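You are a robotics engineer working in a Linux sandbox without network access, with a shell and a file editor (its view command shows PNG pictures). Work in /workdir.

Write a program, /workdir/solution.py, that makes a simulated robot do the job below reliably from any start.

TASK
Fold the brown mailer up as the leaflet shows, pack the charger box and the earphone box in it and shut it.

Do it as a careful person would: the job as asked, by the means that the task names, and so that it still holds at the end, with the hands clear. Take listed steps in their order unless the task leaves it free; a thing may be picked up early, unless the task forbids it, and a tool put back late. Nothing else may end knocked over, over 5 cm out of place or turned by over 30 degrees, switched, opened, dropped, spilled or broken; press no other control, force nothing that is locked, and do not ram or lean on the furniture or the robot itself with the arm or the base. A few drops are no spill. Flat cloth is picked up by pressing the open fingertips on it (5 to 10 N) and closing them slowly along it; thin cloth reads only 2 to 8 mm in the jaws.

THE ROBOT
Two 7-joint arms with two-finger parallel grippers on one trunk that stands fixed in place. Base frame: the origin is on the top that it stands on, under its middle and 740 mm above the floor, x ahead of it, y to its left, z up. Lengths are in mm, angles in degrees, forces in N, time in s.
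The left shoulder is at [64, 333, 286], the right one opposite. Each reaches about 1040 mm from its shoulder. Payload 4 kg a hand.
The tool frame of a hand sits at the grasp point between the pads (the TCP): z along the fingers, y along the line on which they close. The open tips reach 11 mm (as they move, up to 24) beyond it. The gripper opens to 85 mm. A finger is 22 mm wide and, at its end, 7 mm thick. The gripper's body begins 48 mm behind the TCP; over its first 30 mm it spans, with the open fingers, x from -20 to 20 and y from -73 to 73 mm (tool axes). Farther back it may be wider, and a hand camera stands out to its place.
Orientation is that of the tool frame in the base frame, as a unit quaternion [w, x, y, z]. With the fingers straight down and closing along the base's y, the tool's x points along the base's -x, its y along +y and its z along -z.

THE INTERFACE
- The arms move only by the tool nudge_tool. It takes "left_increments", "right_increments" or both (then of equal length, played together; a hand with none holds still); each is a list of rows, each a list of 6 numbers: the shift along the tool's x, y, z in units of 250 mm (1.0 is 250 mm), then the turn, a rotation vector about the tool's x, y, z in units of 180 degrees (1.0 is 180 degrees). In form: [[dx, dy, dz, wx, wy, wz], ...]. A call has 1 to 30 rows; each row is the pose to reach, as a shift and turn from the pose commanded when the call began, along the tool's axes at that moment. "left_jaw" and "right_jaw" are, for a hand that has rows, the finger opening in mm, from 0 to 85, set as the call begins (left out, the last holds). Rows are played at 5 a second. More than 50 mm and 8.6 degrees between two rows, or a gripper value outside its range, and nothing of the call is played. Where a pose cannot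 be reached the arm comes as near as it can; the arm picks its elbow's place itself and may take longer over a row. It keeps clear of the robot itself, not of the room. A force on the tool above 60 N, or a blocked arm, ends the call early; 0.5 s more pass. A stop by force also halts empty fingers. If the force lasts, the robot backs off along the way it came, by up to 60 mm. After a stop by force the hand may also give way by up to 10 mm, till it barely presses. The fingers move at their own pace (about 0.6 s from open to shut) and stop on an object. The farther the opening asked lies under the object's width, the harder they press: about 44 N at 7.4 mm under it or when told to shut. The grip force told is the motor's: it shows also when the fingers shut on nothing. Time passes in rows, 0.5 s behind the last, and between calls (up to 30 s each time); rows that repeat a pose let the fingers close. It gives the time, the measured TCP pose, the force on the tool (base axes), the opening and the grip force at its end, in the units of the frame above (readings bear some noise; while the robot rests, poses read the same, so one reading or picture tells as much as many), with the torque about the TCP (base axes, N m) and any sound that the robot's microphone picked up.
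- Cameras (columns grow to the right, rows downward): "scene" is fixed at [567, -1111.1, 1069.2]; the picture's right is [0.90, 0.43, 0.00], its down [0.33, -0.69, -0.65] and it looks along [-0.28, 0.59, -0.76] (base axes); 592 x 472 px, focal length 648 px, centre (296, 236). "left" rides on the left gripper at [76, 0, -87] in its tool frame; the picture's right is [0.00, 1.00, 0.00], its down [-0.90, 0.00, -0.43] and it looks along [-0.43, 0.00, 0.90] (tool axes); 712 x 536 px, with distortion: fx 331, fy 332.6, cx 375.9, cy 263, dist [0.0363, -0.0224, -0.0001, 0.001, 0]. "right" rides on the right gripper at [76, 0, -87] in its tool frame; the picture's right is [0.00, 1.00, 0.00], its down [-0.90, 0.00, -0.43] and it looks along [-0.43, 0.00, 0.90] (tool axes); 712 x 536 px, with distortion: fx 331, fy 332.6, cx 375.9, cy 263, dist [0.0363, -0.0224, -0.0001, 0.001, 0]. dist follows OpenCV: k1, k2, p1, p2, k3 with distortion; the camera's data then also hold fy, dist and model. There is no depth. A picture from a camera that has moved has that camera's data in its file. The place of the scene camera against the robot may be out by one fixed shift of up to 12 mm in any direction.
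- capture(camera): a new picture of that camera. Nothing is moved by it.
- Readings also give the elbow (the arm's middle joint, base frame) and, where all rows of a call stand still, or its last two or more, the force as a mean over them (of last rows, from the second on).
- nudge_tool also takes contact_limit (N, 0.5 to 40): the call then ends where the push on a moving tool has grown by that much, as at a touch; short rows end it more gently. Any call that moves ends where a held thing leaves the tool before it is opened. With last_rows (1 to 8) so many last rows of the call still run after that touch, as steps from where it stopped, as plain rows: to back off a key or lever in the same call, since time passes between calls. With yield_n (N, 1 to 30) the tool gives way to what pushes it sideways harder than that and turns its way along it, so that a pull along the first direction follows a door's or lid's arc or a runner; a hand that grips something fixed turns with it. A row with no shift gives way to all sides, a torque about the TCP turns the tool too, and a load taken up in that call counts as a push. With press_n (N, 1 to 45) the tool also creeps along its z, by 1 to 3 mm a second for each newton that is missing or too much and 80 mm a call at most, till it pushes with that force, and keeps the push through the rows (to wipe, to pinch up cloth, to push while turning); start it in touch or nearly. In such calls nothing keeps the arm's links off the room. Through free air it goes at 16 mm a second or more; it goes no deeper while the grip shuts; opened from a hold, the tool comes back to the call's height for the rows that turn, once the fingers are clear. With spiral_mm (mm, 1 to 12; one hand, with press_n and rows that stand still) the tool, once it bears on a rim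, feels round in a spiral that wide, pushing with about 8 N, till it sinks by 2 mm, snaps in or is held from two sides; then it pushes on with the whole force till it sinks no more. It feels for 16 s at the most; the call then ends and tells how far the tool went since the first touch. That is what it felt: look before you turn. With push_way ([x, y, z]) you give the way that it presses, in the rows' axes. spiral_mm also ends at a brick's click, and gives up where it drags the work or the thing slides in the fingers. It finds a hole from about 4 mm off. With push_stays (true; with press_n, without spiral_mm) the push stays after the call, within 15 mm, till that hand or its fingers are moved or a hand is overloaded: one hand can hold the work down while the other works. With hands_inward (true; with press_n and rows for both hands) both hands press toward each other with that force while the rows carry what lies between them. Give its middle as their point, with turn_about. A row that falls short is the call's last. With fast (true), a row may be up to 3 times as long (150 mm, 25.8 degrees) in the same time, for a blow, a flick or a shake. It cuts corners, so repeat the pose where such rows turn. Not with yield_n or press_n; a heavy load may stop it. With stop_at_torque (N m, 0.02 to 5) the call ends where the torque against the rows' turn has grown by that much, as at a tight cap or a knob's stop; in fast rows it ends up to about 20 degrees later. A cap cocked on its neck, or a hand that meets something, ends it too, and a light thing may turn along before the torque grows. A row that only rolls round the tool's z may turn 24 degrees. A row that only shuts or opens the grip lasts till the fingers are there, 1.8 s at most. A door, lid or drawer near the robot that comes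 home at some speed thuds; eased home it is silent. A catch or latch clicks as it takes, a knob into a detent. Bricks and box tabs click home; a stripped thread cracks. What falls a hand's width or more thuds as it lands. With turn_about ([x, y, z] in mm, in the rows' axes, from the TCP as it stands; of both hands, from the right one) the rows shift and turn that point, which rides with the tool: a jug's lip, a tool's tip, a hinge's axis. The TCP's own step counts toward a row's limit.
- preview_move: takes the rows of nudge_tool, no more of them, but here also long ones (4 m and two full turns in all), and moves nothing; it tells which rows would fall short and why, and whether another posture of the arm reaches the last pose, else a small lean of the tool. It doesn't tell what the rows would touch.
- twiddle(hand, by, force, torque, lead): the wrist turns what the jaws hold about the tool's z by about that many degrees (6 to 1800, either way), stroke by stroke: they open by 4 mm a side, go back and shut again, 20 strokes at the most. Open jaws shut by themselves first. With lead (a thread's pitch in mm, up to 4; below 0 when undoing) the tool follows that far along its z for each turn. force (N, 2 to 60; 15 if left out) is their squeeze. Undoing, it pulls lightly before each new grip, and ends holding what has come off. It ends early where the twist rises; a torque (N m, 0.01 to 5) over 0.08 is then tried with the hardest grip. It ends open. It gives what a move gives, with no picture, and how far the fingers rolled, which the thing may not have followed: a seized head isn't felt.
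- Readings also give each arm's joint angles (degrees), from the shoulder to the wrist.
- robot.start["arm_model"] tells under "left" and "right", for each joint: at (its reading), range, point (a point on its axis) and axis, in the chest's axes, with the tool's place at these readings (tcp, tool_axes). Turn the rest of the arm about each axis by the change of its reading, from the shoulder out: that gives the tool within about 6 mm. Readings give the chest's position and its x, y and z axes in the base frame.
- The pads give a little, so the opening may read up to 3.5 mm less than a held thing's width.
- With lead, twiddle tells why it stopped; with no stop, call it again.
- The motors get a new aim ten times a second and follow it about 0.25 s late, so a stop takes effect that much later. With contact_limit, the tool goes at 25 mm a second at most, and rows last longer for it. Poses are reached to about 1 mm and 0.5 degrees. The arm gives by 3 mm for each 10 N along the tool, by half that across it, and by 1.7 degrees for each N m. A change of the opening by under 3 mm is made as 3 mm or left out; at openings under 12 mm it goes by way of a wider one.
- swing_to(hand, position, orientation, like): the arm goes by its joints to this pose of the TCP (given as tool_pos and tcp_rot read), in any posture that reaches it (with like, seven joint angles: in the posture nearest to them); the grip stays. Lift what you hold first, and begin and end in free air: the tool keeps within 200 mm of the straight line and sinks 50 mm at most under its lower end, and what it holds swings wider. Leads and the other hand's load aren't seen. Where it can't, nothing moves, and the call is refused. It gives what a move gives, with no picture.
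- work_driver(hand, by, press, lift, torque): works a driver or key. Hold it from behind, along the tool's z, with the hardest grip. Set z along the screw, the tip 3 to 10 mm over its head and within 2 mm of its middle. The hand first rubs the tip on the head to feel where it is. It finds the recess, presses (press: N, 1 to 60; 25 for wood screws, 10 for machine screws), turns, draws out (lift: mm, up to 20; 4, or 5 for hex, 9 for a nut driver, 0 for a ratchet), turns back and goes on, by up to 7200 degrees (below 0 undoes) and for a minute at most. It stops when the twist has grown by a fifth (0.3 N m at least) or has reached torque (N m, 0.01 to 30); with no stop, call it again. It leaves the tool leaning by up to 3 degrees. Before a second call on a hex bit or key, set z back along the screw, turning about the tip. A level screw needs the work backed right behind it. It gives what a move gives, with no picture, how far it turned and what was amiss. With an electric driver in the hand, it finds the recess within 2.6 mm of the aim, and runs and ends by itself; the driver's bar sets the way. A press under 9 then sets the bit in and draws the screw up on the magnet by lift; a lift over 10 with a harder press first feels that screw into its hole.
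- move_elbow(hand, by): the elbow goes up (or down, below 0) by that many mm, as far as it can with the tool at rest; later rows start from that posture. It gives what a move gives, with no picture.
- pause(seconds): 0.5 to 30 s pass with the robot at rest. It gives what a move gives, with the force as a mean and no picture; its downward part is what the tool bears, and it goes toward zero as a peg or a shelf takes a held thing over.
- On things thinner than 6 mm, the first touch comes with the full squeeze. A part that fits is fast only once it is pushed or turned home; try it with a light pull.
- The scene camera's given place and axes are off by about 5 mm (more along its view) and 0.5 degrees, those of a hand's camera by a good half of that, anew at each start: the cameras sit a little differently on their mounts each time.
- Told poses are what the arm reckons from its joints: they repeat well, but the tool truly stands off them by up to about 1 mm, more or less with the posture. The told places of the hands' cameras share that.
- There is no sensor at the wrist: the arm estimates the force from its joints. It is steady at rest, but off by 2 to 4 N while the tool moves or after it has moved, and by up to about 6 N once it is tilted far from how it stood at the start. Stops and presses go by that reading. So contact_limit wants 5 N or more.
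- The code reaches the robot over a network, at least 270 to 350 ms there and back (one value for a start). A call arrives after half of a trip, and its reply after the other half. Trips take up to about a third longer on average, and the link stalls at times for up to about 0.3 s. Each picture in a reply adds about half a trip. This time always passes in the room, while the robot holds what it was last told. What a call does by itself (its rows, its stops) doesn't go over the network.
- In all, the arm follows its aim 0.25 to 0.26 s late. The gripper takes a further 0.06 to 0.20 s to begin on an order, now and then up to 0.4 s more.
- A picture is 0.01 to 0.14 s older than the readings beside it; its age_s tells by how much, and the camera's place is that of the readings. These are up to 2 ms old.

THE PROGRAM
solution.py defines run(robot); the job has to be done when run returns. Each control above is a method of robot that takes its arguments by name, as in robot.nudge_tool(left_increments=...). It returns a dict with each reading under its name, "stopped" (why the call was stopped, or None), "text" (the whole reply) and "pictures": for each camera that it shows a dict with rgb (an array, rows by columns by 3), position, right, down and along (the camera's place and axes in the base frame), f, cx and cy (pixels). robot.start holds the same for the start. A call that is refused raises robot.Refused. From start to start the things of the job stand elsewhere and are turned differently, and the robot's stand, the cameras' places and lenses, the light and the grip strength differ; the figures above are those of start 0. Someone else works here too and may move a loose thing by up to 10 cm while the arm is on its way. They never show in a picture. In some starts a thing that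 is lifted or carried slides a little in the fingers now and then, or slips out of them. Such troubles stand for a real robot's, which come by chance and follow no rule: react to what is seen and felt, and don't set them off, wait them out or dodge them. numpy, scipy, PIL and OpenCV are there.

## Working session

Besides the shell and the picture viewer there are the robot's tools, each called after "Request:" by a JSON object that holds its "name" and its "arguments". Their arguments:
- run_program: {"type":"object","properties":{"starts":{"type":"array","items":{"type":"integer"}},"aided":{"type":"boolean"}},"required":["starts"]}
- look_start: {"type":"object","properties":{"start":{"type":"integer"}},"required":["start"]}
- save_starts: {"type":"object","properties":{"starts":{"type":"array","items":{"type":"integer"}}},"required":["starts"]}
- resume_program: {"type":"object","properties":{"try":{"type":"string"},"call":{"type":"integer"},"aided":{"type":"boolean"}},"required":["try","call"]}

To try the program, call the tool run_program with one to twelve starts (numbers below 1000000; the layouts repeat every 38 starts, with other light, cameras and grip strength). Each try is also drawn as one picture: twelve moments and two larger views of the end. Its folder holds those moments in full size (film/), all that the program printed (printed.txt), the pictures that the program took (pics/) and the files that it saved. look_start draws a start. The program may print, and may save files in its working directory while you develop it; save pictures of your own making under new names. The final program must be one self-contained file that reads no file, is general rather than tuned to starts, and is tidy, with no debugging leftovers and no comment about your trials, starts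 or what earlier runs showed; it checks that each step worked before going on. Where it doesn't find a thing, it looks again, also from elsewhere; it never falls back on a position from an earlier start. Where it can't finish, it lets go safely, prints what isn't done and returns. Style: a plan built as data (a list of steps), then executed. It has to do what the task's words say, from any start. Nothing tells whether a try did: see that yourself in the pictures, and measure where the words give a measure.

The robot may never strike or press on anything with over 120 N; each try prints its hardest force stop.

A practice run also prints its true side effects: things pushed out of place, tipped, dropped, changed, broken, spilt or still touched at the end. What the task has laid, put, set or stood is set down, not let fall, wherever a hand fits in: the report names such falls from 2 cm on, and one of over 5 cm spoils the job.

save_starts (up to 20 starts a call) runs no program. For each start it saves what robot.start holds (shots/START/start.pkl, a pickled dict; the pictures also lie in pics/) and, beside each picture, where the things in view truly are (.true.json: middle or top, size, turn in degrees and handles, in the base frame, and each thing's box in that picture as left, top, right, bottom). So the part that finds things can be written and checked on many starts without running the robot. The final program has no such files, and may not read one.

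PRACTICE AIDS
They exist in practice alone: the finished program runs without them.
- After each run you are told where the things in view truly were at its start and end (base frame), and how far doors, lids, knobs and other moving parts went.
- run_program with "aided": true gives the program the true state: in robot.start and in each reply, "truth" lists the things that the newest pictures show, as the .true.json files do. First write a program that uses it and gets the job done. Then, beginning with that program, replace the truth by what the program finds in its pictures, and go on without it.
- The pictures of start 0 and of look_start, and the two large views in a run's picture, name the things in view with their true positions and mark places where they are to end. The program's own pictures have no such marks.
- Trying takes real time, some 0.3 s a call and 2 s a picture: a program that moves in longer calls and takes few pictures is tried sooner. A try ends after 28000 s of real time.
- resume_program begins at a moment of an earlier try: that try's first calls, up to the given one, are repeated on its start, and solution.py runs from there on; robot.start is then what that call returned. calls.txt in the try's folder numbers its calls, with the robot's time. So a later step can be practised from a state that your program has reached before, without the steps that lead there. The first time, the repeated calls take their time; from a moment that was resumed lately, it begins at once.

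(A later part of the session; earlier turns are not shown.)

Request:
{"name": "run_program", "arguments": {"starts": [153,155,160,161,166,167,168,169,170,171], "aided": true}}

```text
start 153: the program ran to its end; ended at 943 s after 428 calls; force stops 0; side effects: none; picture: runs/051_start153/film.png
truly, at the start (base frame, mm): brown mailer middle [203.0, -221.0, 2.0], turned 78.0 degrees; charger box middle [240.0, -520.0, 10.0], turned 161.0 degrees; brown mailer inside top [199.0, -221.0, 3.0], turned 78.0 degrees; earphone box middle [157.0, 249.0, 9.0], turned -140.0 degrees; brown mailer left front ear middle [263.0, -357.0, 2.0], turned to -0.0 degrees (shut 90.0, open 0.0); brown mailer left inner wall middle [161.0, -416.0, 2.0], turned to 0.0 degrees (shut 90.0, open 0.0); brown mailer left wall top middle [168.0, -383.0, 2.0], turned to 0.0 degrees (shut 90.0, open 0.0); brown mailer left outer wall middle [176.0, -349.0, 2.0], turned to -0.0 degrees (shut 90.0, open 0.0); brown mailer front wall middle [289.0, -240.0, 2.0], turned to 0.0 degrees (shut 90.0, open 0.0); brown mailer right front ear middle [313.0, -122.0, 2.0], turned to -0.0 degrees (shut 90.0, open 0.0)
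truly, at the end (base frame, mm): brown mailer middle [272.0, -317.0, 2.0], turned 90.0 degrees; charger box middle [267.0, -272.0, 13.0], turned 0.0 degrees; brown mailer inside top [268.0, -317.0, 3.0], turned 90.0 degrees; earphone box middle [234.0, 446.0, 9.0], turned -90.0 degrees; brown mailer tuck flap middle [231.0, -317.0, 195.0], turned to 43.9 degrees (shut 90.0, open 0.0); brown mailer right lid wing middle [237.0, -230.0, 121.0], turned to 91.7 degrees (shut 90.0, open 0.0); brown mailer lid middle [214.0, -317.0, 119.0], turned to -1.2 degrees (shut 90.0, open 0.0); brown mailer right wall top middle [273.0, -222.0, 64.0], turned to 94.2 degrees (shut 90.0, open 0.0); brown mailer left lid wing middle [237.0, -403.0, 120.0], turned to 92.4 degrees (shut 90.0, open 0.0); brown mailer right back ear middle [241.0, -222.0, 32.0], turned to 89.5 degrees (shut 90.0, open 0.0); brown mailer right outer wall middle [273.0, -218.0, 33.0], turned to 89.6 degrees (shut 90.0, open 0.0); brown mailer right inner wall middle [273.0, -225.0, 33.0], turned to 85.2 degrees (shut 90.0, open 0.0); brown mailer back wall middle [216.0, -317.0, 33.0], turned to 89.6 degrees (shut 90.0, open 0.0); brown mailer left wall top middle [272.0, -412.0, 64.0], turned to 93.1 degrees (shut 90.0, open 0.0); brown mailer left back ear middle [240.0, -412.0, 32.0], turned to 89.5 degrees (shut 90.0, open 0.0); brown mailer front wall middle [329.0, -317.0, 33.0], turned to 89.7 degrees (shut 90.0, open 0.0)
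truly, parts that move: brown mailer left front ear turns from 90 (shut) to 0 (open) degrees: -0 at the start, -27.9 to 154 on the way, 89.5 at the end; brown mailer left inner wall turns from 90 (shut) to 0 (open) degrees: 0 at the start, 0 to 109.1 on the way, 86.3 at the end; brown mailer left wall top turns from 90 (shut) to 0 (open) degrees: 0 at the start, -1 to 99 on the way, 93.1 at the end; brown mailer left outer wall turns from 90 (shut) to 0 (open) degrees: -0 at the start, -0 to 90 on the way, 89.6 at the end; brown mailer front wall turns from 90 (shut) to 0 (open) degrees: 0 at the start, 0 to 146.9 on the way, 89.7 at the end; brown mailer right front ear turns from 90 (shut) to 0 (open) degrees: -0 at the start, -27.9 to 155.6 on the way, 89.5 at the end; brown mailer right outer wall turns from 90 (shut) to 0 (open) degrees: -0 at the start, -1.1 to 90.4 on the way, 89.6 at the end; brown mailer right wall top turns from 90 (shut) to 0 (open) degrees: 0 at the start, 0 to 99 on the way, 94.2 at the end
Stopped: the earphone box couldn't be taken where it lay.  Not done: earphone box, shut

start 155: the program ran to its end; ended at 312 s after 149 calls; force stops 0; side effects: none; picture: runs/051_start155/film.png
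truly, at the start (base frame, mm): brown mailer middle [170.0, 25.0, 2.0], turned 84.0 degrees; charger box middle [252.0, -360.0, 10.0], turned 64.0 degrees; brown mailer inside top [166.0, 26.0, 3.0], turned 84.0 degrees; earphone box middle [179.0, 335.0, 9.0], turned -36.0 degrees; brown mailer left front ear middle [243.0, -104.0, 2.0], turned to -0.0 degrees (shut 90.0, open 0.0); brown mailer front wall middle [257.0, 16.0, 2.0], turned to 0.0 degrees (shut 90.0, open 0.0); brown mailer right front ear middle [269.0, 135.0, 2.0], turned to -0.0 degrees (shut 90.0, open 0.0); brown mailer left outer wall middle [156.0, -104.0, 2.0], turned to -0.0 degrees (shut 90.0, open 0.0); brown mailer left wall top middle [152.0, -139.0, 2.0], turned to 0.0 degrees (shut 90.0, open 0.0); brown mailer left inner wall middle [149.0, -173.0, 2.0], turned to 0.0 degrees (shut 90.0, open 0.0)
truly, at the end (base frame, mm): brown mailer middle [170.0, 25.0, 2.0], turned 84.0 degrees; charger box middle [79.0, -599.0, 10.0], turned 180.0 degrees; brown mailer inside top [166.0, 26.0, 3.0], turned 84.0 degrees; earphone box middle [82.0, 600.0, 9.0], turned 0.0 degrees; brown mailer right inner wall middle [192.0, 223.0, 2.0], turned to -0.0 degrees (shut 90.0, open 0.0); brown mailer right wall top middle [188.0, 189.0, 2.0], turned to -0.0 degrees (shut 90.0, open 0.0); brown mailer right front ear middle [269.0, 135.0, 2.0], turned to 0.0 degrees (shut 90.0, open 0.0); brown mailer right outer wall middle [184.0, 154.0, 2.0], turned to 0.0 degrees (shut 90.0, open 0.0); brown mailer left front ear middle [243.0, -104.0, 2.0], turned to -0.0 degrees (shut 90.0, open 0.0); brown mailer right back ear middle [97.0, 154.0, 2.0], turned to 0.0 degrees (shut 90.0, open 0.0); brown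 mailer front wall middle [257.0, 16.0, 2.0], turned to -0.0 degrees (shut 90.0, open 0.0); brown mailer left inner wall middle [149.0, -173.0, 2.0], turned to -0.0 degrees (shut 90.0, open 0.0); brown mailer left wall top middle [152.0, -139.0, 2.0], turned to -0.0 degrees (shut 90.0, open 0.0); brown mailer left outer wall middle [156.0, -104.0, 2.0], turned to 0.0 degrees (shut 90.0, open 0.0); brown mailer right lid wing middle [8.0, 154.0, 2.0], turned to 0.0 degrees (shut 90.0, open 0.0)
truly, parts that move: brown mailer left front ear turns from 90 (shut) to 0 (open) degrees: -0 at the start, -0 to -0 on the way, -0 at the end; brown mailer front wall turns from 90 (shut) to 0 (open) degrees: 0 at the start, 0 to 0 on the way, -0 at the end; brown mailer right front ear turns from 90 (shut) to 0 (open) degrees: -0 at the start, -0 to -0 on the way, 0 at the end; brown mailer left outer wall turns from 90 (shut) to 0 (open) degrees: -0 at the start, -0 to -0 on the way, 0 at the end; brown mailer left wall top turns from 90 (shut) to 0 (open) degrees: 0 at the start, 0 to 0 on the way, -0 at the end; brown mailer left inner wall turns from 90 (shut) to 0 (open) degrees: 0 at the start, 0 to 0 on the way, -0 at the end; brown mailer right outer wall turns from 90 (shut) to 0 (open) degrees: -0 at the start, -0 to -0 on the way, 0 at the end; brown mailer right wall top turns from 90 (shut) to 0 (open) degrees: 0 at the start, 0 to 0 on the way, -0 at the end
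Stopped: the right hand didn't get through: the right hand couldn't reach that far.  Not done: front wall, flap, lid, back wall, right back ear, right front ear, right outer wall, right inner wall, left back ear, left front ear, left outer wall, left inner wall, left wing, right wing, charger box, earphone box, shut

start 160: the program ran to its end; ended at 1045 s after 440 calls; force stops 0; side effects: none; picture: runs/051_start160/film.png
truly, at the start (base frame, mm): brown mailer middle [218.0, 257.0, 2.0], turned 77.0 degrees; charger box middle [84.0, -109.0, 10.0], turned -104.0 degrees; brown mailer inside top [214.0, 258.0, 3.0], turned 77.0 degrees; earphone box middle [78.0, 663.0, 9.0], turned -134.0 degrees; brown mailer left front ear middle [274.0, 120.0, 2.0], turned to -0.0 degrees (shut 90.0, open 0.0); brown mailer left inner wall middle [172.0, 63.0, 2.0], turned to 0.0 degrees (shut 90.0, open 0.0); brown mailer left wall top middle [180.0, 97.0, 2.0], turned to 0.0 degrees (shut 90.0, open 0.0); brown mailer left outer wall middle [188.0, 130.0, 2.0], turned to -0.0 degrees (shut 90.0, open 0.0); brown mailer right inner wall middle [264.0, 451.0, 2.0], turned to 0.0 degrees (shut 90.0, open 0.0); brown mailer front wall middle [303.0, 237.0, 2.0], turned to 0.0 degrees (shut 90.0, open 0.0); brown mailer right wall top middle [256.0, 417.0, 2.0], turned to 0.0 degrees (shut 90.0, open 0.0); brown mailer right front ear middle [330.0, 354.0, 2.0], turned to -0.0 degrees (shut 90.0, open 0.0); brown mailer right outer wall middle [248.0, 383.0, 2.0], turned to -0.0 degrees (shut 90.0, open 0.0); brown mailer left back ear middle [106.0, 160.0, 2.0], turned to 0.0 degrees (shut 90.0, open 0.0); brown mailer right back ear middle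 [161.0, 394.0, 2.0], turned to 0.0 degrees (shut 90.0, open 0.0); brown mailer back wall middle [132.0, 277.0, 2.0], turned to -0.0 degrees (shut 90.0, open 0.0)
truly, at the end (base frame, mm): brown mailer middle [253.0, -97.0, 2.0], turned 151.0 degrees; brown mailer left wall top middle [336.0, -143.0, 64.0], turned to 93.1 degrees (shut 90.0, open 0.0); brown mailer lid middle [252.0, -98.0, 62.0], turned to 91.5 degrees (shut 90.0, open 0.0); brown mailer left front ear middle [351.0, -115.0, 32.0], turned to 89.5 degrees (shut 90.0, open 0.0); brown mailer left lid wing middle [329.0, -140.0, 39.0], turned to 89.8 degrees (shut 90.0, open 0.0); brown mailer front wall middle [280.0, -48.0, 33.0], turned to 89.6 degrees (shut 90.0, open 0.0); brown mailer tuck flap middle [279.0, -50.0, 32.0], turned to 88.1 degrees (shut 90.0, open 0.0); brown mailer left inner wall middle [333.0, -141.0, 33.0], turned to 86.2 degrees (shut 90.0, open 0.0); brown mailer left outer wall middle [339.0, -145.0, 33.0], turned to 89.6 degrees (shut 90.0, open 0.0); brown mailer right wall top middle [169.0, -52.0, 64.0], turned to 93.9 degrees (shut 90.0, open 0.0); brown mailer back wall middle [226.0, -147.0, 33.0], turned to 90.8 degrees (shut 90.0, open 0.0); brown mailer right inner wall middle [173.0, -54.0, 33.0], turned to 85.5 degrees (shut 90.0, open 0.0); brown mailer right outer wall middle [166.0, -50.0, 33.0], turned to 89.6 degrees (shut 90.0, open 0.0)
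truly, parts that move: brown mailer left front ear turns from 90 (shut) to 0 (open) degrees: -0 at the start, -43.3 to 152.5 on the way, 89.5 at the end; brown mailer left inner wall turns from 90 (shut) to 0 (open) degrees: 0 at the start, 0 to 109.2 on the way, 86.2 at the end; brown mailer left wall top turns from 90 (shut) to 0 (open) degrees: 0 at the start, -1 to 98.9 on the way, 93.1 at the end; brown mailer left outer wall turns from 90 (shut) to 0 (open) degrees: -0 at the start, -0 to 90.4 on the way, 89.6 at the end; brown mailer right inner wall turns from 90 (shut) to 0 (open) degrees: 0 at the start, 0 to 109 on the way, 85.5 at the end; brown mailer front wall turns from 90 (shut) to 0 (open) degrees: 0 at the start, 0 to 150.6 on the way, 89.6 at the end; brown mailer right wall top turns from 90 (shut) to 0 (open) degrees: 0 at the start, 0 to 98.9 on the way, 93.9 at the end; brown mailer right front ear turns from 90 (shut) to 0 (open) degrees: -0 at the start, -43.3 to 156.3 on the way, 89.5 at the end
The mailer is folded, packed and shut.

start 161: the program ran to its end; ended at 1694 s after 707 calls; force stops 3, the hardest at 99 N; side effects: none; picture: runs/051_start161/film.png
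truly, at the start (base frame, mm): brown mailer middle [192.0, -82.0, 2.0], turned 120.0 degrees; charger box middle [251.0, -406.0, 10.0], turned -174.0 degrees; brown mailer inside top [188.0, -84.0, 3.0], turned 120.0 degrees; earphone box middle [161.0, 254.0, 9.0], turned -9.0 degrees; brown mailer left inner wall middle [291.0, -255.0, 2.0], turned to 0.0 degrees (shut 90.0, open 0.0); brown mailer left front ear middle [327.0, -143.0, 2.0], turned to -0.0 degrees (shut 90.0, open 0.0); brown mailer front wall middle [268.0, -38.0, 2.0], turned to 0.0 degrees (shut 90.0, open 0.0); brown mailer left wall top middle [274.0, -225.0, 2.0], turned to 0.0 degrees (shut 90.0, open 0.0); brown mailer left outer wall middle [256.0, -195.0, 2.0], turned to -0.0 degrees (shut 90.0, open 0.0)
truly, at the end (base frame, mm): brown mailer middle [289.0, -227.0, 2.0], turned 33.0 degrees; brown mailer left front ear middle [219.0, -316.0, 32.0], turned to 59.3 degrees (shut 90.0, open 0.0); brown mailer left inner wall middle [169.0, -306.0, 40.0], turned to 39.0 degrees (shut 90.0, open 0.0); brown mailer left lid wing middle [213.0, -279.0, 46.0], turned to 77.5 degrees (shut 90.0, open 0.0); brown mailer tuck flap middle [319.0, -272.0, 45.0], turned to 94.8 degrees (shut 90.0, open 0.0); brown mailer front wall middle [321.0, -275.0, 33.0], turned to 88.8 degrees (shut 90.0, open 0.0); brown mailer left wall top middle [154.0, -315.0, 11.0], turned to 79.6 degrees (shut 90.0, open 0.0); brown mailer lid middle [289.0, -226.0, 69.0], turned to 84.3 degrees (shut 90.0, open 0.0); brown mailer left outer wall middle [181.0, -298.0, 4.0], turned to 5.0 degrees (shut 90.0, open 0.0); brown mailer back wall middle [259.0, -180.0, 33.0], turned to 91.2 degrees (shut 90.0, open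 0.0); brown mailer right back ear middle [352.0, -149.0, 31.0], turned to 89.5 degrees (shut 90.0, open 0.0); brown mailer right wall top middle [369.0, -175.0, 65.0], turned to 79.8 degrees (shut 90.0, open 0.0); brown mailer right lid wing middle [364.0, -180.0, 46.0], turned to 88.9 degrees (shut 90.0, open 0.0); brown mailer right inner wall middle [366.0, -177.0, 35.0], turned to 99.5 degrees (shut 90.0, open 0.0); brown mailer right outer wall middle [372.0, -173.0, 33.0], turned to 89.6 degrees (shut 90.0, open 0.0)
truly, parts that move: brown mailer left inner wall turns from 90 (shut) to 0 (open) degrees: 0 at the start, -32.5 to 81.6 on the way, 39 at the end; brown mailer left front ear turns from 90 (shut) to 0 (open) degrees: -0 at the start, -27.9 to 157 on the way, 59.3 at the end; brown mailer front wall turns from 90 (shut) to 0 (open) degrees: 0 at the start, 0 to 146.8 on the way, 88.8 at the end; brown mailer left wall top turns from 90 (shut) to 0 (open) degrees: 0 at the start, -0.9 to 156.1 on the way, 79.6 at the end; brown mailer left outer wall turns from 90 (shut) to 0 (open) degrees: -0 at the start, -14.8 to 90.4 on the way, 5 at the end; brown mailer left back ear turns from 90 (shut) to 0 (open) degrees: 0 at the start, -58.7 to 156.6 on the way, 72.4 at the end; brown mailer right front ear turns from 90 (shut) to 0 (open) degrees: -0 at the start, -27.9 to 154.5 on the way, 89.5 at the end; brown mailer right outer wall turns from 90 (shut) to 0 (open) degrees: -0 at the start, -0 to 90.4 on the way, 89.6 at the end
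The mailer is folded, packed and shut.

start 166: the program ran to its end; ended at 1094 s after 451 calls; force stops 0; side effects: none; picture: runs/051_start166/film.png
truly, at the start (base frame, mm): brown mailer middle [269.0, -86.0, 2.0], turned 72.0 degrees; charger box middle [275.0, -467.0, 10.0], turned -6.0 degrees; brown mailer inside top [266.0, -84.0, 3.0], turned 72.0 degrees; earphone box middle [16.0, 157.0, 9.0], turned 177.0 degrees; brown mailer right front ear middle [388.0, 2.0, 2.0], turned to -0.0 degrees (shut 90.0, open 0.0); brown mailer left front ear middle [315.0, -226.0, 2.0], turned to -0.0 degrees (shut 90.0, open 0.0); brown mailer front wall middle [353.0, -112.0, 2.0], turned to 0.0 degrees (shut 90.0, open 0.0); brown mailer left inner wall middle [209.0, -275.0, 2.0], turned to 0.0 degrees (shut 90.0, open 0.0); brown mailer left wall top middle [219.0, -243.0, 2.0], turned to 0.0 degrees (shut 90.0, open 0.0); brown mailer left outer wall middle [230.0, -209.0, 2.0], turned to -0.0 degrees (shut 90.0, open 0.0); brown mailer right outer wall middle [309.0, 38.0, 2.0], turned to -0.0 degrees (shut 90.0, open 0.0); brown mailer right wall top middle [320.0, 71.0, 2.0], turned to 0.0 degrees (shut 90.0, open 0.0); brown mailer right inner wall middle [330.0, 104.0, 2.0], turned to 0.0 degrees (shut 90.0, open 0.0); brown mailer left back ear middle [150.0, -173.0, 2.0], turned to 0.0 degrees (shut 90.0, open 0.0); brown mailer right back ear middle [223.0, 55.0, 2.0], turned to 0.0 degrees (shut 90.0, open 0.0)
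truly, at the end (base frame, mm): brown mailer middle [256.0, -229.0, 2.0], turned 29.0 degrees; brown mailer lid middle [255.0, -228.0, 72.0], turned to 80.8 degrees (shut 90.0, open 0.0); brown mailer tuck flap middle [282.0, -275.0, 52.0], turned to 97.6 degrees (shut 90.0, open 0.0); brown mailer right wall top middle [339.0, -182.0, 64.0], turned to 94.0 degrees (shut 90.0, open 0.0); brown mailer right lid wing middle [333.0, -189.0, 49.0], turned to 91.2 degrees (shut 90.0, open 0.0); brown mailer front wall middle [283.0, -278.0, 33.0], turned to 89.6 degrees (shut 90.0, open 0.0); brown mailer left wall top middle [173.0, -275.0, 64.0], turned to 93.5 degrees (shut 90.0, open 0.0); brown mailer left lid wing middle [181.0, -274.0, 49.0], turned to 90.3 degrees (shut 90.0, open 0.0); brown mailer right inner wall middle [335.0, -184.0, 33.0], turned to 85.3 degrees (shut 90.0, open 0.0); brown mailer right front ear middle [354.0, -210.0, 32.0], turned to 89.5 degrees (shut 90.0, open 0.0); brown mailer right outer wall middle [342.0, -181.0, 33.0], turned to 89.6 degrees (shut 90.0, open 0.0); brown mailer back wall middle [228.0, -180.0, 33.0], turned to 91.2 degrees (shut 90.0, open 0.0); brown mailer right back ear middle [324.0, -155.0, 31.0], turned to 89.5 degrees (shut 90.0, open 0.0); brown mailer left outer wall middle [170.0, -277.0, 33.0], turned to 89.6 degrees (shut 90.0, open 0.0)
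truly, parts that move: brown mailer right front ear turns from 90 (shut) to 0 (open) degrees: -0 at the start, -49.5 to 153.8 on the way, 89.5 at the end; brown mailer left front ear turns from 90 (shut) to 0 (open) degrees: -0 at the start, -49.5 to 158 on the way, 89.5 at the end; brown mailer front wall turns from 90 (shut) to 0 (open) degrees: 0 at the start, 0 to 152.3 on the way, 89.6 at the end; brown mailer left inner wall turns from 90 (shut) to 0 (open) degrees: 0 at the start, 0 to 107.1 on the way, 85.8 at the end; brown mailer left wall top turns from 90 (shut) to 0 (open) degrees: 0 at the start, -1.1 to 99 on the way, 93.5 at the end; brown mailer left outer wall turns from 90 (shut) to 0 (open) degrees: -0 at the start, -0 to 90.4 on the way, 89.6 at the end; brown mailer right outer wall turns from 90 (shut) to 0 (open) degrees: -0 at the start, -0.8 to 90.4 on the way, 89.6 at the end; brown mailer right wall top turns from 90 (shut) to 0 (open) degrees: 0 at the start, 0 to 98.3 on the way, 94 at the end
The mailer is folded, packed and shut.

start 167: the program ran to its end; ended at 1016 s after 419 calls; force stops 0; side effects: none; picture: runs/051_start167/film.png
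truly, at the start (base frame, mm): brown mailer middle [285.0, -453.0, 2.0], turned -35.0 degrees; charger box middle [106.0, -71.0, 10.0], turned -130.0 degrees; brown mailer inside top [287.0, -450.0, 3.0], turned -35.0 degrees; earphone box middle [568.0, -608.0, 9.0], turned 161.0 degrees; mailer leaflet middle [493.0, -23.0, 133.0], turned -47.0 degrees; brown mailer right back ear middle [433.0, -451.0, 2.0], turned to 0.0 degrees (shut 90.0, open 0.0); brown mailer right outer wall middle [392.0, -528.0, 2.0], turned to -0.0 degrees (shut 90.0, open 0.0); brown mailer right wall top middle [420.0, -548.0, 2.0], turned to 0.0 degrees (shut 90.0, open 0.0); brown mailer right inner wall middle [448.0, -567.0, 2.0], turned to 0.0 degrees (shut 90.0, open 0.0); brown mailer back wall middle [336.0, -381.0, 2.0], turned to -0.0 degrees (shut 90.0, open 0.0); brown mailer tuck flap middle [432.0, -243.0, 2.0], turned to -0.0 degrees (shut 90.0, open 0.0); brown mailer right front ear middle [334.0, -593.0, 2.0], turned to -0.0 degrees (shut 90.0, open 0.0); brown mailer right lid wing middle [476.0, -373.0, 2.0], turned to 0.0 degrees (shut 90.0, open 0.0); brown mailer front wall middle [235.0, -525.0, 2.0], turned to 0.0 degrees (shut 90.0, open 0.0); brown mailer lid middle [385.0, -310.0, 2.0], turned to -0.0 degrees (shut 90.0, open 0.0); brown mailer left back ear middle [236.0, -314.0, 2.0], turned to 0.0 degrees (shut 90.0, open 0.0)
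truly, at the end (base frame, mm): brown mailer middle [389.0, -317.0, 2.0], turned 88.0 degrees; brown mailer left wall top middle [386.0, -412.0, 64.0], turned to 91.4 degrees (shut 90.0, open 0.0); brown mailer left outer wall middle [386.0, -415.0, 33.0], turned to 89.6 degrees (shut 90.0, open 0.0); brown mailer left lid wing middle [385.0, -404.0, 39.0], turned to 90.5 degrees (shut 90.0, open 0.0); mailer leaflet middle [493.0, -23.0, 133.0], turned -47.0 degrees; brown mailer back wall middle [333.0, -315.0, 33.0], turned to 90.9 degrees (shut 90.0, open 0.0); brown mailer lid middle [388.0, -317.0, 62.0], turned to 91.5 degrees (shut 90.0, open 0.0); brown mailer right wall top middle [392.0, -222.0, 64.0], turned to 92.8 degrees (shut 90.0, open 0.0); brown mailer right back ear middle [361.0, -221.0, 31.0], turned to 89.5 degrees (shut 90.0, open 0.0); brown mailer right outer wall middle [392.0, -218.0, 33.0], turned to 89.6 degrees (shut 90.0, open 0.0); brown mailer right inner wall middle [392.0, -226.0, 33.0], turned to 86.5 degrees (shut 90.0, open 0.0); brown mailer tuck flap middle [442.0, -319.0, 32.0], turned to 88.1 degrees (shut 90.0, open 0.0); brown mailer front wall middle [445.0, -319.0, 33.0], turned to 89.5 degrees (shut 90.0, open 0.0)
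truly, parts that move: brown mailer right back ear turns from 90 (shut) to 0 (open) degrees: 0 at the start, -68.9 to 155.8 on the way, 89.5 at the end; brown mailer right outer wall turns from 90 (shut) to 0 (open) degrees: -0 at the start, -0 to 90.4 on the way, 89.6 at the end; brown mailer right wall top turns from 90 (shut) to 0 (open) degrees: 0 at the start, 0 to 99 on the way, 92.8 at the end; brown mailer right inner wall turns from 90 (shut) to 0 (open) degrees: 0 at the start, 0 to 107.6 on the way, 86.5 at the end; brown mailer back wall turns from 90 (shut) to 0 (open) degrees: -0 at the start, -0 to 159.3 on the way, 90.9 at the end; brown mailer tuck flap turns from 90 (shut) to 0 (open) degrees: -0 at the start, -0 to 112.9 on the way, 88.1 at the end; brown mailer right front ear turns from 90 (shut) to 0 (open) degrees: -0 at the start, -27.4 to 155.5 on the way, 89.5 at the end; brown mailer right lid wing turns from 90 (shut) to 0 (open) degrees: 0 at the start, 0 to 154.6 on the way, 91.9 at the end
The mailer is folded, packed and shut.

start 168: the program ran to its end; ended at 964 s after 404 calls; force stops 0; side effects: none; picture: runs/051_start168/film.png
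truly, at the start (base frame, mm): brown mailer middle [214.0, 439.0, 2.0], turned -150.0 degrees; charger box middle [653.0, 528.0, 10.0], turned -166.0 degrees; brown mailer inside top [216.0, 436.0, 3.0], turned -150.0 degrees; earphone box middle [126.0, 80.0, 9.0], turned -104.0 degrees; mailer leaflet middle [439.0, 54.0, 133.0], turned -137.0 degrees; brown mailer left inner wall middle [386.0, 539.0, 2.0], turned to 0.0 degrees (shut 90.0, open 0.0); brown mailer left wall top middle [357.0, 522.0, 2.0], turned to 0.0 degrees (shut 90.0, open 0.0); brown mailer left outer wall middle [326.0, 504.0, 2.0], turned to -0.0 degrees (shut 90.0, open 0.0); brown mailer left front ear middle [275.0, 574.0, 2.0], turned to -0.0 degrees (shut 90.0, open 0.0); brown mailer left back ear middle [361.0, 424.0, 2.0], turned to 0.0 degrees (shut 90.0, open 0.0); brown mailer tuck flap middle [342.0, 216.0, 2.0], turned to -0.0 degrees (shut 90.0, open 0.0); brown mailer front wall middle [170.0, 516.0, 2.0], turned to 0.0 degrees (shut 90.0, open 0.0); brown mailer left lid wing middle [396.0, 343.0, 2.0], turned to 0.0 degrees (shut 90.0, open 0.0); brown mailer lid middle [300.0, 288.0, 2.0], turned to -0.0 degrees (shut 90.0, open 0.0); brown mailer back wall middle [258.0, 363.0, 2.0], turned to -0.0 degrees (shut 90.0, open 0.0); brown mailer right lid wing middle [205.0, 233.0, 2.0], turned to 0.0 degrees (shut 90.0, open 0.0)
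truly, at the end (base frame, mm): brown mailer middle [348.0, 267.0, 2.0], turned 59.0 degrees; charger box middle [368.0, 310.0, 13.0], turned -31.0 degrees; brown mailer lid middle [348.0, 267.0, 62.0], turned to 91.5 degrees (shut 90.0, open 0.0); brown mailer left wall top middle [300.0, 185.0, 64.0], turned to 92.7 degrees (shut 90.0, open 0.0); brown mailer front wall middle [397.0, 238.0, 33.0], turned to 89.7 degrees (shut 90.0, open 0.0); brown mailer tuck flap middle [395.0, 239.0, 32.0], turned to 88.1 degrees (shut 90.0, open 0.0); mailer leaflet middle [439.0, 54.0, 133.0], turned -137.0 degrees; brown mailer left lid wing middle [303.0, 193.0, 39.0], turned to 90.1 degrees (shut 90.0, open 0.0); brown mailer left inner wall middle [302.0, 188.0, 33.0], turned to 86.6 degrees (shut 90.0, open 0.0); brown mailer left outer wall middle [298.0, 182.0, 33.0], turned to 89.6 degrees (shut 90.0, open 0.0); brown mailer right wall top middle [397.0, 349.0, 64.0], turned to 92.6 degrees (shut 90.0, open 0.0); brown mailer back wall middle [300.0, 296.0, 33.0], turned to 90.7 degrees (shut 90.0, open 0.0); brown mailer right lid wing middle [392.0, 342.0, 39.0], turned to 91.6 degrees (shut 90.0, open 0.0); brown mailer right front ear middle [424.0, 332.0, 32.0], turned to 89.5 degrees (shut 90.0, open 0.0); brown mailer right inner wall middle [395.0, 345.0, 33.0], turned to 86.8 degrees (shut 90.0, open 0.0); brown mailer right outer wall middle [399.0, 351.0, 33.0], turned to 89.6 degrees (shut 90.0, open 0.0)
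truly, parts that move: brown mailer left inner wall turns from 90 (shut) to 0 (open) degrees: 0 at the start, -0.1 to 109 on the way, 86.6 at the end; brown mailer left wall top turns from 90 (shut) to 0 (open) degrees: 0 at the start, -1.2 to 98.7 on the way, 92.7 at the end; brown mailer left outer wall turns from 90 (shut) to 0 (open) degrees: -0 at the start, -0.1 to 90 on the way, 89.6 at the end; brown mailer left front ear turns from 90 (shut) to 0 (open) degrees: -0 at the start, -25.1 to 155.7 on the way, 89.5 at the end; brown mailer left back ear turns from 90 (shut) to 0 (open) degrees: 0 at the start, -51.5 to 158.9 on the way, 89.5 at the end; brown mailer tuck flap turns from 90 (shut) to 0 (open) degrees: -0 at the start, -0 to 115.7 on the way, 88.1 at the end; brown mailer front wall turns from 90 (shut) to 0 (open) degrees: 0 at the start, 0 to 145.4 on the way, 89.7 at the end; brown mailer left lid wing turns from 90 (shut) to 0 (open) degrees: 0 at the start, -1.6 to 152.5 on the way, 90.1 at the end
The mailer is folded, packed and shut.

start 169: the program ran to its end; ended at 1088 s after 447 calls; force stops 0; side effects: none; picture: runs/051_start169/film.png
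truly, at the start (base frame, mm): brown mailer middle [188.0, -275.0, 2.0], turned 85.0 degrees; charger box middle [268.0, -619.0, 10.0], turned 10.0 degrees; brown mailer inside top [184.0, -275.0, 3.0], turned 85.0 degrees; earphone box middle [112.0, 135.0, 9.0], turned 92.0 degrees; brown mailer right front ear middle [284.0, -163.0, 2.0], turned to -0.0 degrees (shut 90.0, open 0.0); brown mailer right inner wall middle [204.0, -77.0, 2.0], turned to 0.0 degrees (shut 90.0, open 0.0); brown mailer right wall top middle [201.0, -111.0, 2.0], turned to 0.0 degrees (shut 90.0, open 0.0); brown mailer right outer wall middle [198.0, -146.0, 2.0], turned to -0.0 degrees (shut 90.0, open 0.0); brown mailer front wall middle [276.0, -282.0, 2.0], turned to 0.0 degrees (shut 90.0, open 0.0); brown mailer right back ear middle [111.0, -149.0, 2.0], turned to 0.0 degrees (shut 90.0, open 0.0); brown mailer left inner wall middle [173.0, -474.0, 2.0], turned to 0.0 degrees (shut 90.0, open 0.0); brown mailer back wall middle [100.0, -269.0, 2.0], turned to -0.0 degrees (shut 90.0, open 0.0); brown mailer right lid wing middle [23.0, -152.0, 2.0], turned to 0.0 degrees (shut 90.0, open 0.0)
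truly, at the end (base frame, mm): brown mailer middle [256.0, -227.0, 2.0], turned 30.0 degrees; brown mailer left wall top middle [174.0, -275.0, 64.0], turned to 92.6 degrees (shut 90.0, open 0.0); brown mailer front wall middle [285.0, -276.0, 33.0], turned to 89.5 degrees (shut 90.0, open 0.0); brown mailer tuck flap middle [283.0, -274.0, 32.0], turned to 88.1 degrees (shut 90.0, open 0.0); brown mailer left lid wing middle [181.0, -270.0, 39.0], turned to 91.4 degrees (shut 90.0, open 0.0); brown mailer left outer wall middle [171.0, -277.0, 33.0], turned to 89.6 degrees (shut 90.0, open 0.0); brown mailer lid middle [256.0, -227.0, 62.0], turned to 91.5 degrees (shut 90.0, open 0.0); brown mailer back wall middle [228.0, -179.0, 33.0], turned to 90.9 degrees (shut 90.0, open 0.0); brown mailer right back ear middle [323.0, -153.0, 31.0], turned to 89.5 degrees (shut 90.0, open 0.0); brown mailer right wall top middle [338.0, -179.0, 64.0], turned to 93.7 degrees (shut 90.0, open 0.0); brown mailer right lid wing middle [330.0, -183.0, 39.0], turned to 92.3 degrees (shut 90.0, open 0.0); brown mailer right outer wall middle [341.0, -178.0, 33.0], turned to 89.6 degrees (shut 90.0, open 0.0); brown mailer right inner wall middle [335.0, -181.0, 33.0], turned to 85.6 degrees (shut 90.0, open 0.0)
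truly, parts that move: brown mailer right front ear turns from 90 (shut) to 0 (open) degrees: -0 at the start, -48.2 to 156.6 on the way, 89.5 at the end; brown mailer right inner wall turns from 90 (shut) to 0 (open) degrees: 0 at the start, 0 to 109 on the way, 85.6 at the end; brown mailer right wall top turns from 90 (shut) to 0 (open) degrees: 0 at the start, 0 to 98.7 on the way, 93.7 at the end; brown mailer right outer wall turns from 90 (shut) to 0 (open) degrees: -0 at the start, -1.8 to 90.4 on the way, 89.6 at the end; brown mailer front wall turns from 90 (shut) to 0 (open) degrees: 0 at the start, 0 to 151.9 on the way, 89.5 at the end; brown mailer right back ear turns from 90 (shut) to 0 (open) degrees: 0 at the start, -49.8 to 154.4 on the way, 89.5 at the end; brown mailer left inner wall turns from 90 (shut) to 0 (open) degrees: 0 at the start, 0 to 108.9 on the way, 86.7 at the end; brown mailer back wall turns from 90 (shut) to 0 (open) degrees: -0 at the start, -0.1 to 153.5 on the way, 90.9 at the end
The mailer is folded, packed and shut.

start 170: the program ran to its end; ended at 929 s after 398 calls; force stops 0; side effects: none; picture: runs/051_start170/film.png
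truly, at the start (base frame, mm): brown mailer middle [299.0, -380.0, 2.0], turned -68.0 degrees; charger box middle [95.0, -81.0, 10.0], turned -129.0 degrees; brown mailer inside top [302.0, -379.0, 3.0], turned -68.0 degrees; earphone box middle [552.0, -504.0, 9.0], turned 109.0 degrees; mailer leaflet middle [519.0, -75.0, 133.0], turned -39.0 degrees; brown mailer right inner wall middle [374.0, -565.0, 2.0], turned to -0.0 degrees (shut 90.0, open 0.0); brown mailer right wall top middle [361.0, -533.0, 2.0], turned to -0.0 degrees (shut 90.0, open 0.0); brown mailer right back ear middle [424.0, -458.0, 2.0], turned to -0.0 degrees (shut 90.0, open 0.0); brown mailer right outer wall middle [348.0, -501.0, 2.0], turned to 0.0 degrees (shut 90.0, open 0.0); brown mailer right lid wing middle [502.0, -416.0, 2.0], turned to 0.0 degrees (shut 90.0, open 0.0); brown mailer right front ear middle [264.0, -524.0, 2.0], turned to 0.0 degrees (shut 90.0, open 0.0); brown mailer left lid wing middle [418.0, -212.0, 2.0], turned to 0.0 degrees (shut 90.0, open 0.0); brown mailer back wall middle [380.0, -347.0, 2.0], turned to -0.0 degrees (shut 90.0, open 0.0); brown mailer lid middle [460.0, -314.0, 2.0], turned to -0.0 degrees (shut 90.0, open 0.0); brown mailer left back ear middle [333.0, -237.0, 2.0], turned to 0.0 degrees (shut 90.0, open 0.0); brown mailer front wall middle [217.0, -414.0, 2.0], turned to 0.0 degrees (shut 90.0, open 0.0)
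truly, at the end (base frame, mm): brown mailer middle [391.0, -318.0, 2.0], turned 88.0 degrees; brown mailer left wall top middle [387.0, -413.0, 64.0], turned to 93.4 degrees (shut 90.0, open 0.0); brown mailer left outer wall middle [387.0, -416.0, 33.0], turned to 89.6 degrees (shut 90.0, open 0.0); brown mailer left lid wing middle [386.0, -404.0, 39.0], turned to 90.8 degrees (shut 90.0, open 0.0); brown mailer left inner wall middle [387.0, -409.0, 33.0], turned to 85.9 degrees (shut 90.0, open 0.0); brown mailer back wall middle [335.0, -316.0, 33.0], turned to 90.9 degrees (shut 90.0, open 0.0); brown mailer lid middle [390.0, -318.0, 62.0], turned to 91.5 degrees (shut 90.0, open 0.0); mailer leaflet middle [522.0, -70.0, 133.0], turned -38.0 degrees; brown mailer right wall top middle [394.0, -223.0, 64.0], turned to 93.4 degrees (shut 90.0, open 0.0); brown mailer right back ear middle [364.0, -222.0, 31.0], turned to 89.5 degrees (shut 90.0, open 0.0); brown mailer right outer wall middle [395.0, -219.0, 33.0], turned to 89.6 degrees (shut 90.0, open 0.0); brown mailer right lid wing middle [393.0, -231.0, 39.0], turned to 90.9 degrees (shut 90.0, open 0.0); brown mailer right inner wall middle [394.0, -227.0, 33.0], turned to 85.9 degrees (shut 90.0, open 0.0); brown mailer front wall middle [448.0, -320.0, 33.0], turned to 89.4 degrees (shut 90.0, open 0.0)
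truly, parts that move: brown mailer right inner wall turns from 90 (shut) to 0 (open) degrees: -0 at the start, -0 to 110 on the way, 85.9 at the end; brown mailer right wall top turns from 90 (shut) to 0 (open) degrees: -0 at the start, -0.1 to 98.8 on the way, 93.4 at the end; brown mailer right back ear turns from 90 (shut) to 0 (open) degrees: -0 at the start, -53.1 to 154.4 on the way, 89.5 at the end; brown mailer right outer wall turns from 90 (shut) to 0 (open) degrees: 0 at the start, 0 to 90.4 on the way, 89.6 at the end; brown mailer right lid wing turns from 90 (shut) to 0 (open) degrees: 0 at the start, 0 to 153.1 on the way, 90.9 at the end; brown mailer right front ear turns from 90 (shut) to 0 (open) degrees: 0 at the start, -11.6 to 157.1 on the way, 89.5 at the end; brown mailer left lid wing turns from 90 (shut) to 0 (open) degrees: 0 at the start, -1.5 to 153.4 on the way, 90.8 at the end; brown mailer back wall turns from 90 (shut) to 0 (open) degrees: -0 at the start, -0.1 to 154.5 on the way, 90.9 at the end
The mailer is folded, packed and shut.

start 171: the program ran to its end; ended at 595 s after 257 calls; force stops 0; side effects: none; picture: runs/051_start171/film.png
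truly, at the start (base frame, mm): brown mailer middle [202.0, -252.0, 2.0], turned 87.0 degrees; charger box middle [230.0, -580.0, 10.0], turned -72.0 degrees; brown mailer inside top [198.0, -252.0, 3.0], turned 87.0 degrees; earphone box middle [31.0, 127.0, 9.0], turned 170.0 degrees; brown mailer right front ear middle [294.0, -136.0, 2.0], turned to -0.0 degrees (shut 90.0, open 0.0); brown mailer right inner wall middle [211.0, -53.0, 2.0], turned to 0.0 degrees (shut 90.0, open 0.0); brown mailer right wall top middle [210.0, -87.0, 2.0], turned to 0.0 degrees (shut 90.0, open 0.0); brown mailer right outer wall middle [208.0, -122.0, 2.0], turned to -0.0 degrees (shut 90.0, open 0.0); brown mailer front wall middle [290.0, -256.0, 2.0], turned to 0.0 degrees (shut 90.0, open 0.0); brown mailer right back ear middle [121.0, -128.0, 2.0], turned to 0.0 degrees (shut 90.0, open 0.0); brown mailer left inner wall middle [193.0, -451.0, 2.0], turned to 0.0 degrees (shut 90.0, open 0.0); brown mailer left wall top middle [195.0, -416.0, 2.0], turned to 0.0 degrees (shut 90.0, open 0.0); brown mailer back wall middle [114.0, -248.0, 2.0], turned to -0.0 degrees (shut 90.0, open 0.0); brown mailer left front ear middle [283.0, -376.0, 2.0], turned to -0.0 degrees (shut 90.0, open 0.0); brown mailer left outer wall middle [196.0, -382.0, 2.0], turned to -0.0 degrees (shut 90.0, open 0.0); brown mailer right lid wing middle [33.0, -134.0, 2.0], turned to 0.0 degrees (shut 90.0, open 0.0)
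truly, at the end (base frame, mm): brown mailer middle [592.0, -514.0, -684.0], turned -97.0 degrees; charger box middle [240.0, 281.0, 10.0], turned 0.0 degrees; brown mailer inside top [589.0, -514.0, -686.0], turned -97.0 degrees; earphone box middle [31.0, 127.0, 9.0], turned 170.0 degrees
truly, parts that move: brown mailer right front ear turns from 90 (shut) to 0 (open) degrees: -0 at the start, -27.9 to -0 on the way, -13 at the end; brown mailer right inner wall turns from 90 (shut) to 0 (open) degrees: 0 at the start, 0 to 0 on the way, -0 at the end; brown mailer right wall top turns from 90 (shut) to 0 (open) degrees: 0 at the start, 0 to 0 on the way, -0 at the end; brown mailer right outer wall turns from 90 (shut) to 0 (open) degrees: -0 at the start, -0.1 to 0.2 on the way, -0.1 at the end; brown mailer front wall turns from 90 (shut) to 0 (open) degrees: 0 at the start, 0 to 146.9 on the way, 73.6 at the end; brown mailer right back ear turns from 90 (shut) to 0 (open) degrees: 0 at the start, 0 to 0.2 on the way, 0.2 at the end; brown mailer left inner wall turns from 90 (shut) to 0 (open) degrees: 0 at the start, 0 to 0 on the way, -0 at the end; brown mailer left wall top turns from 90 (shut) to 0 (open) degrees: 0 at the start, 0 to 0 on the way, -0 at the end
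Stopped: the mailer wasn't found where it should be.  Not done: lid, back wall, right back ear, right front ear, right outer wall, right inner wall, left back ear, left front ear, left outer wall, left inner wall, left wing, right wing, charger box, earphone box, shut
```

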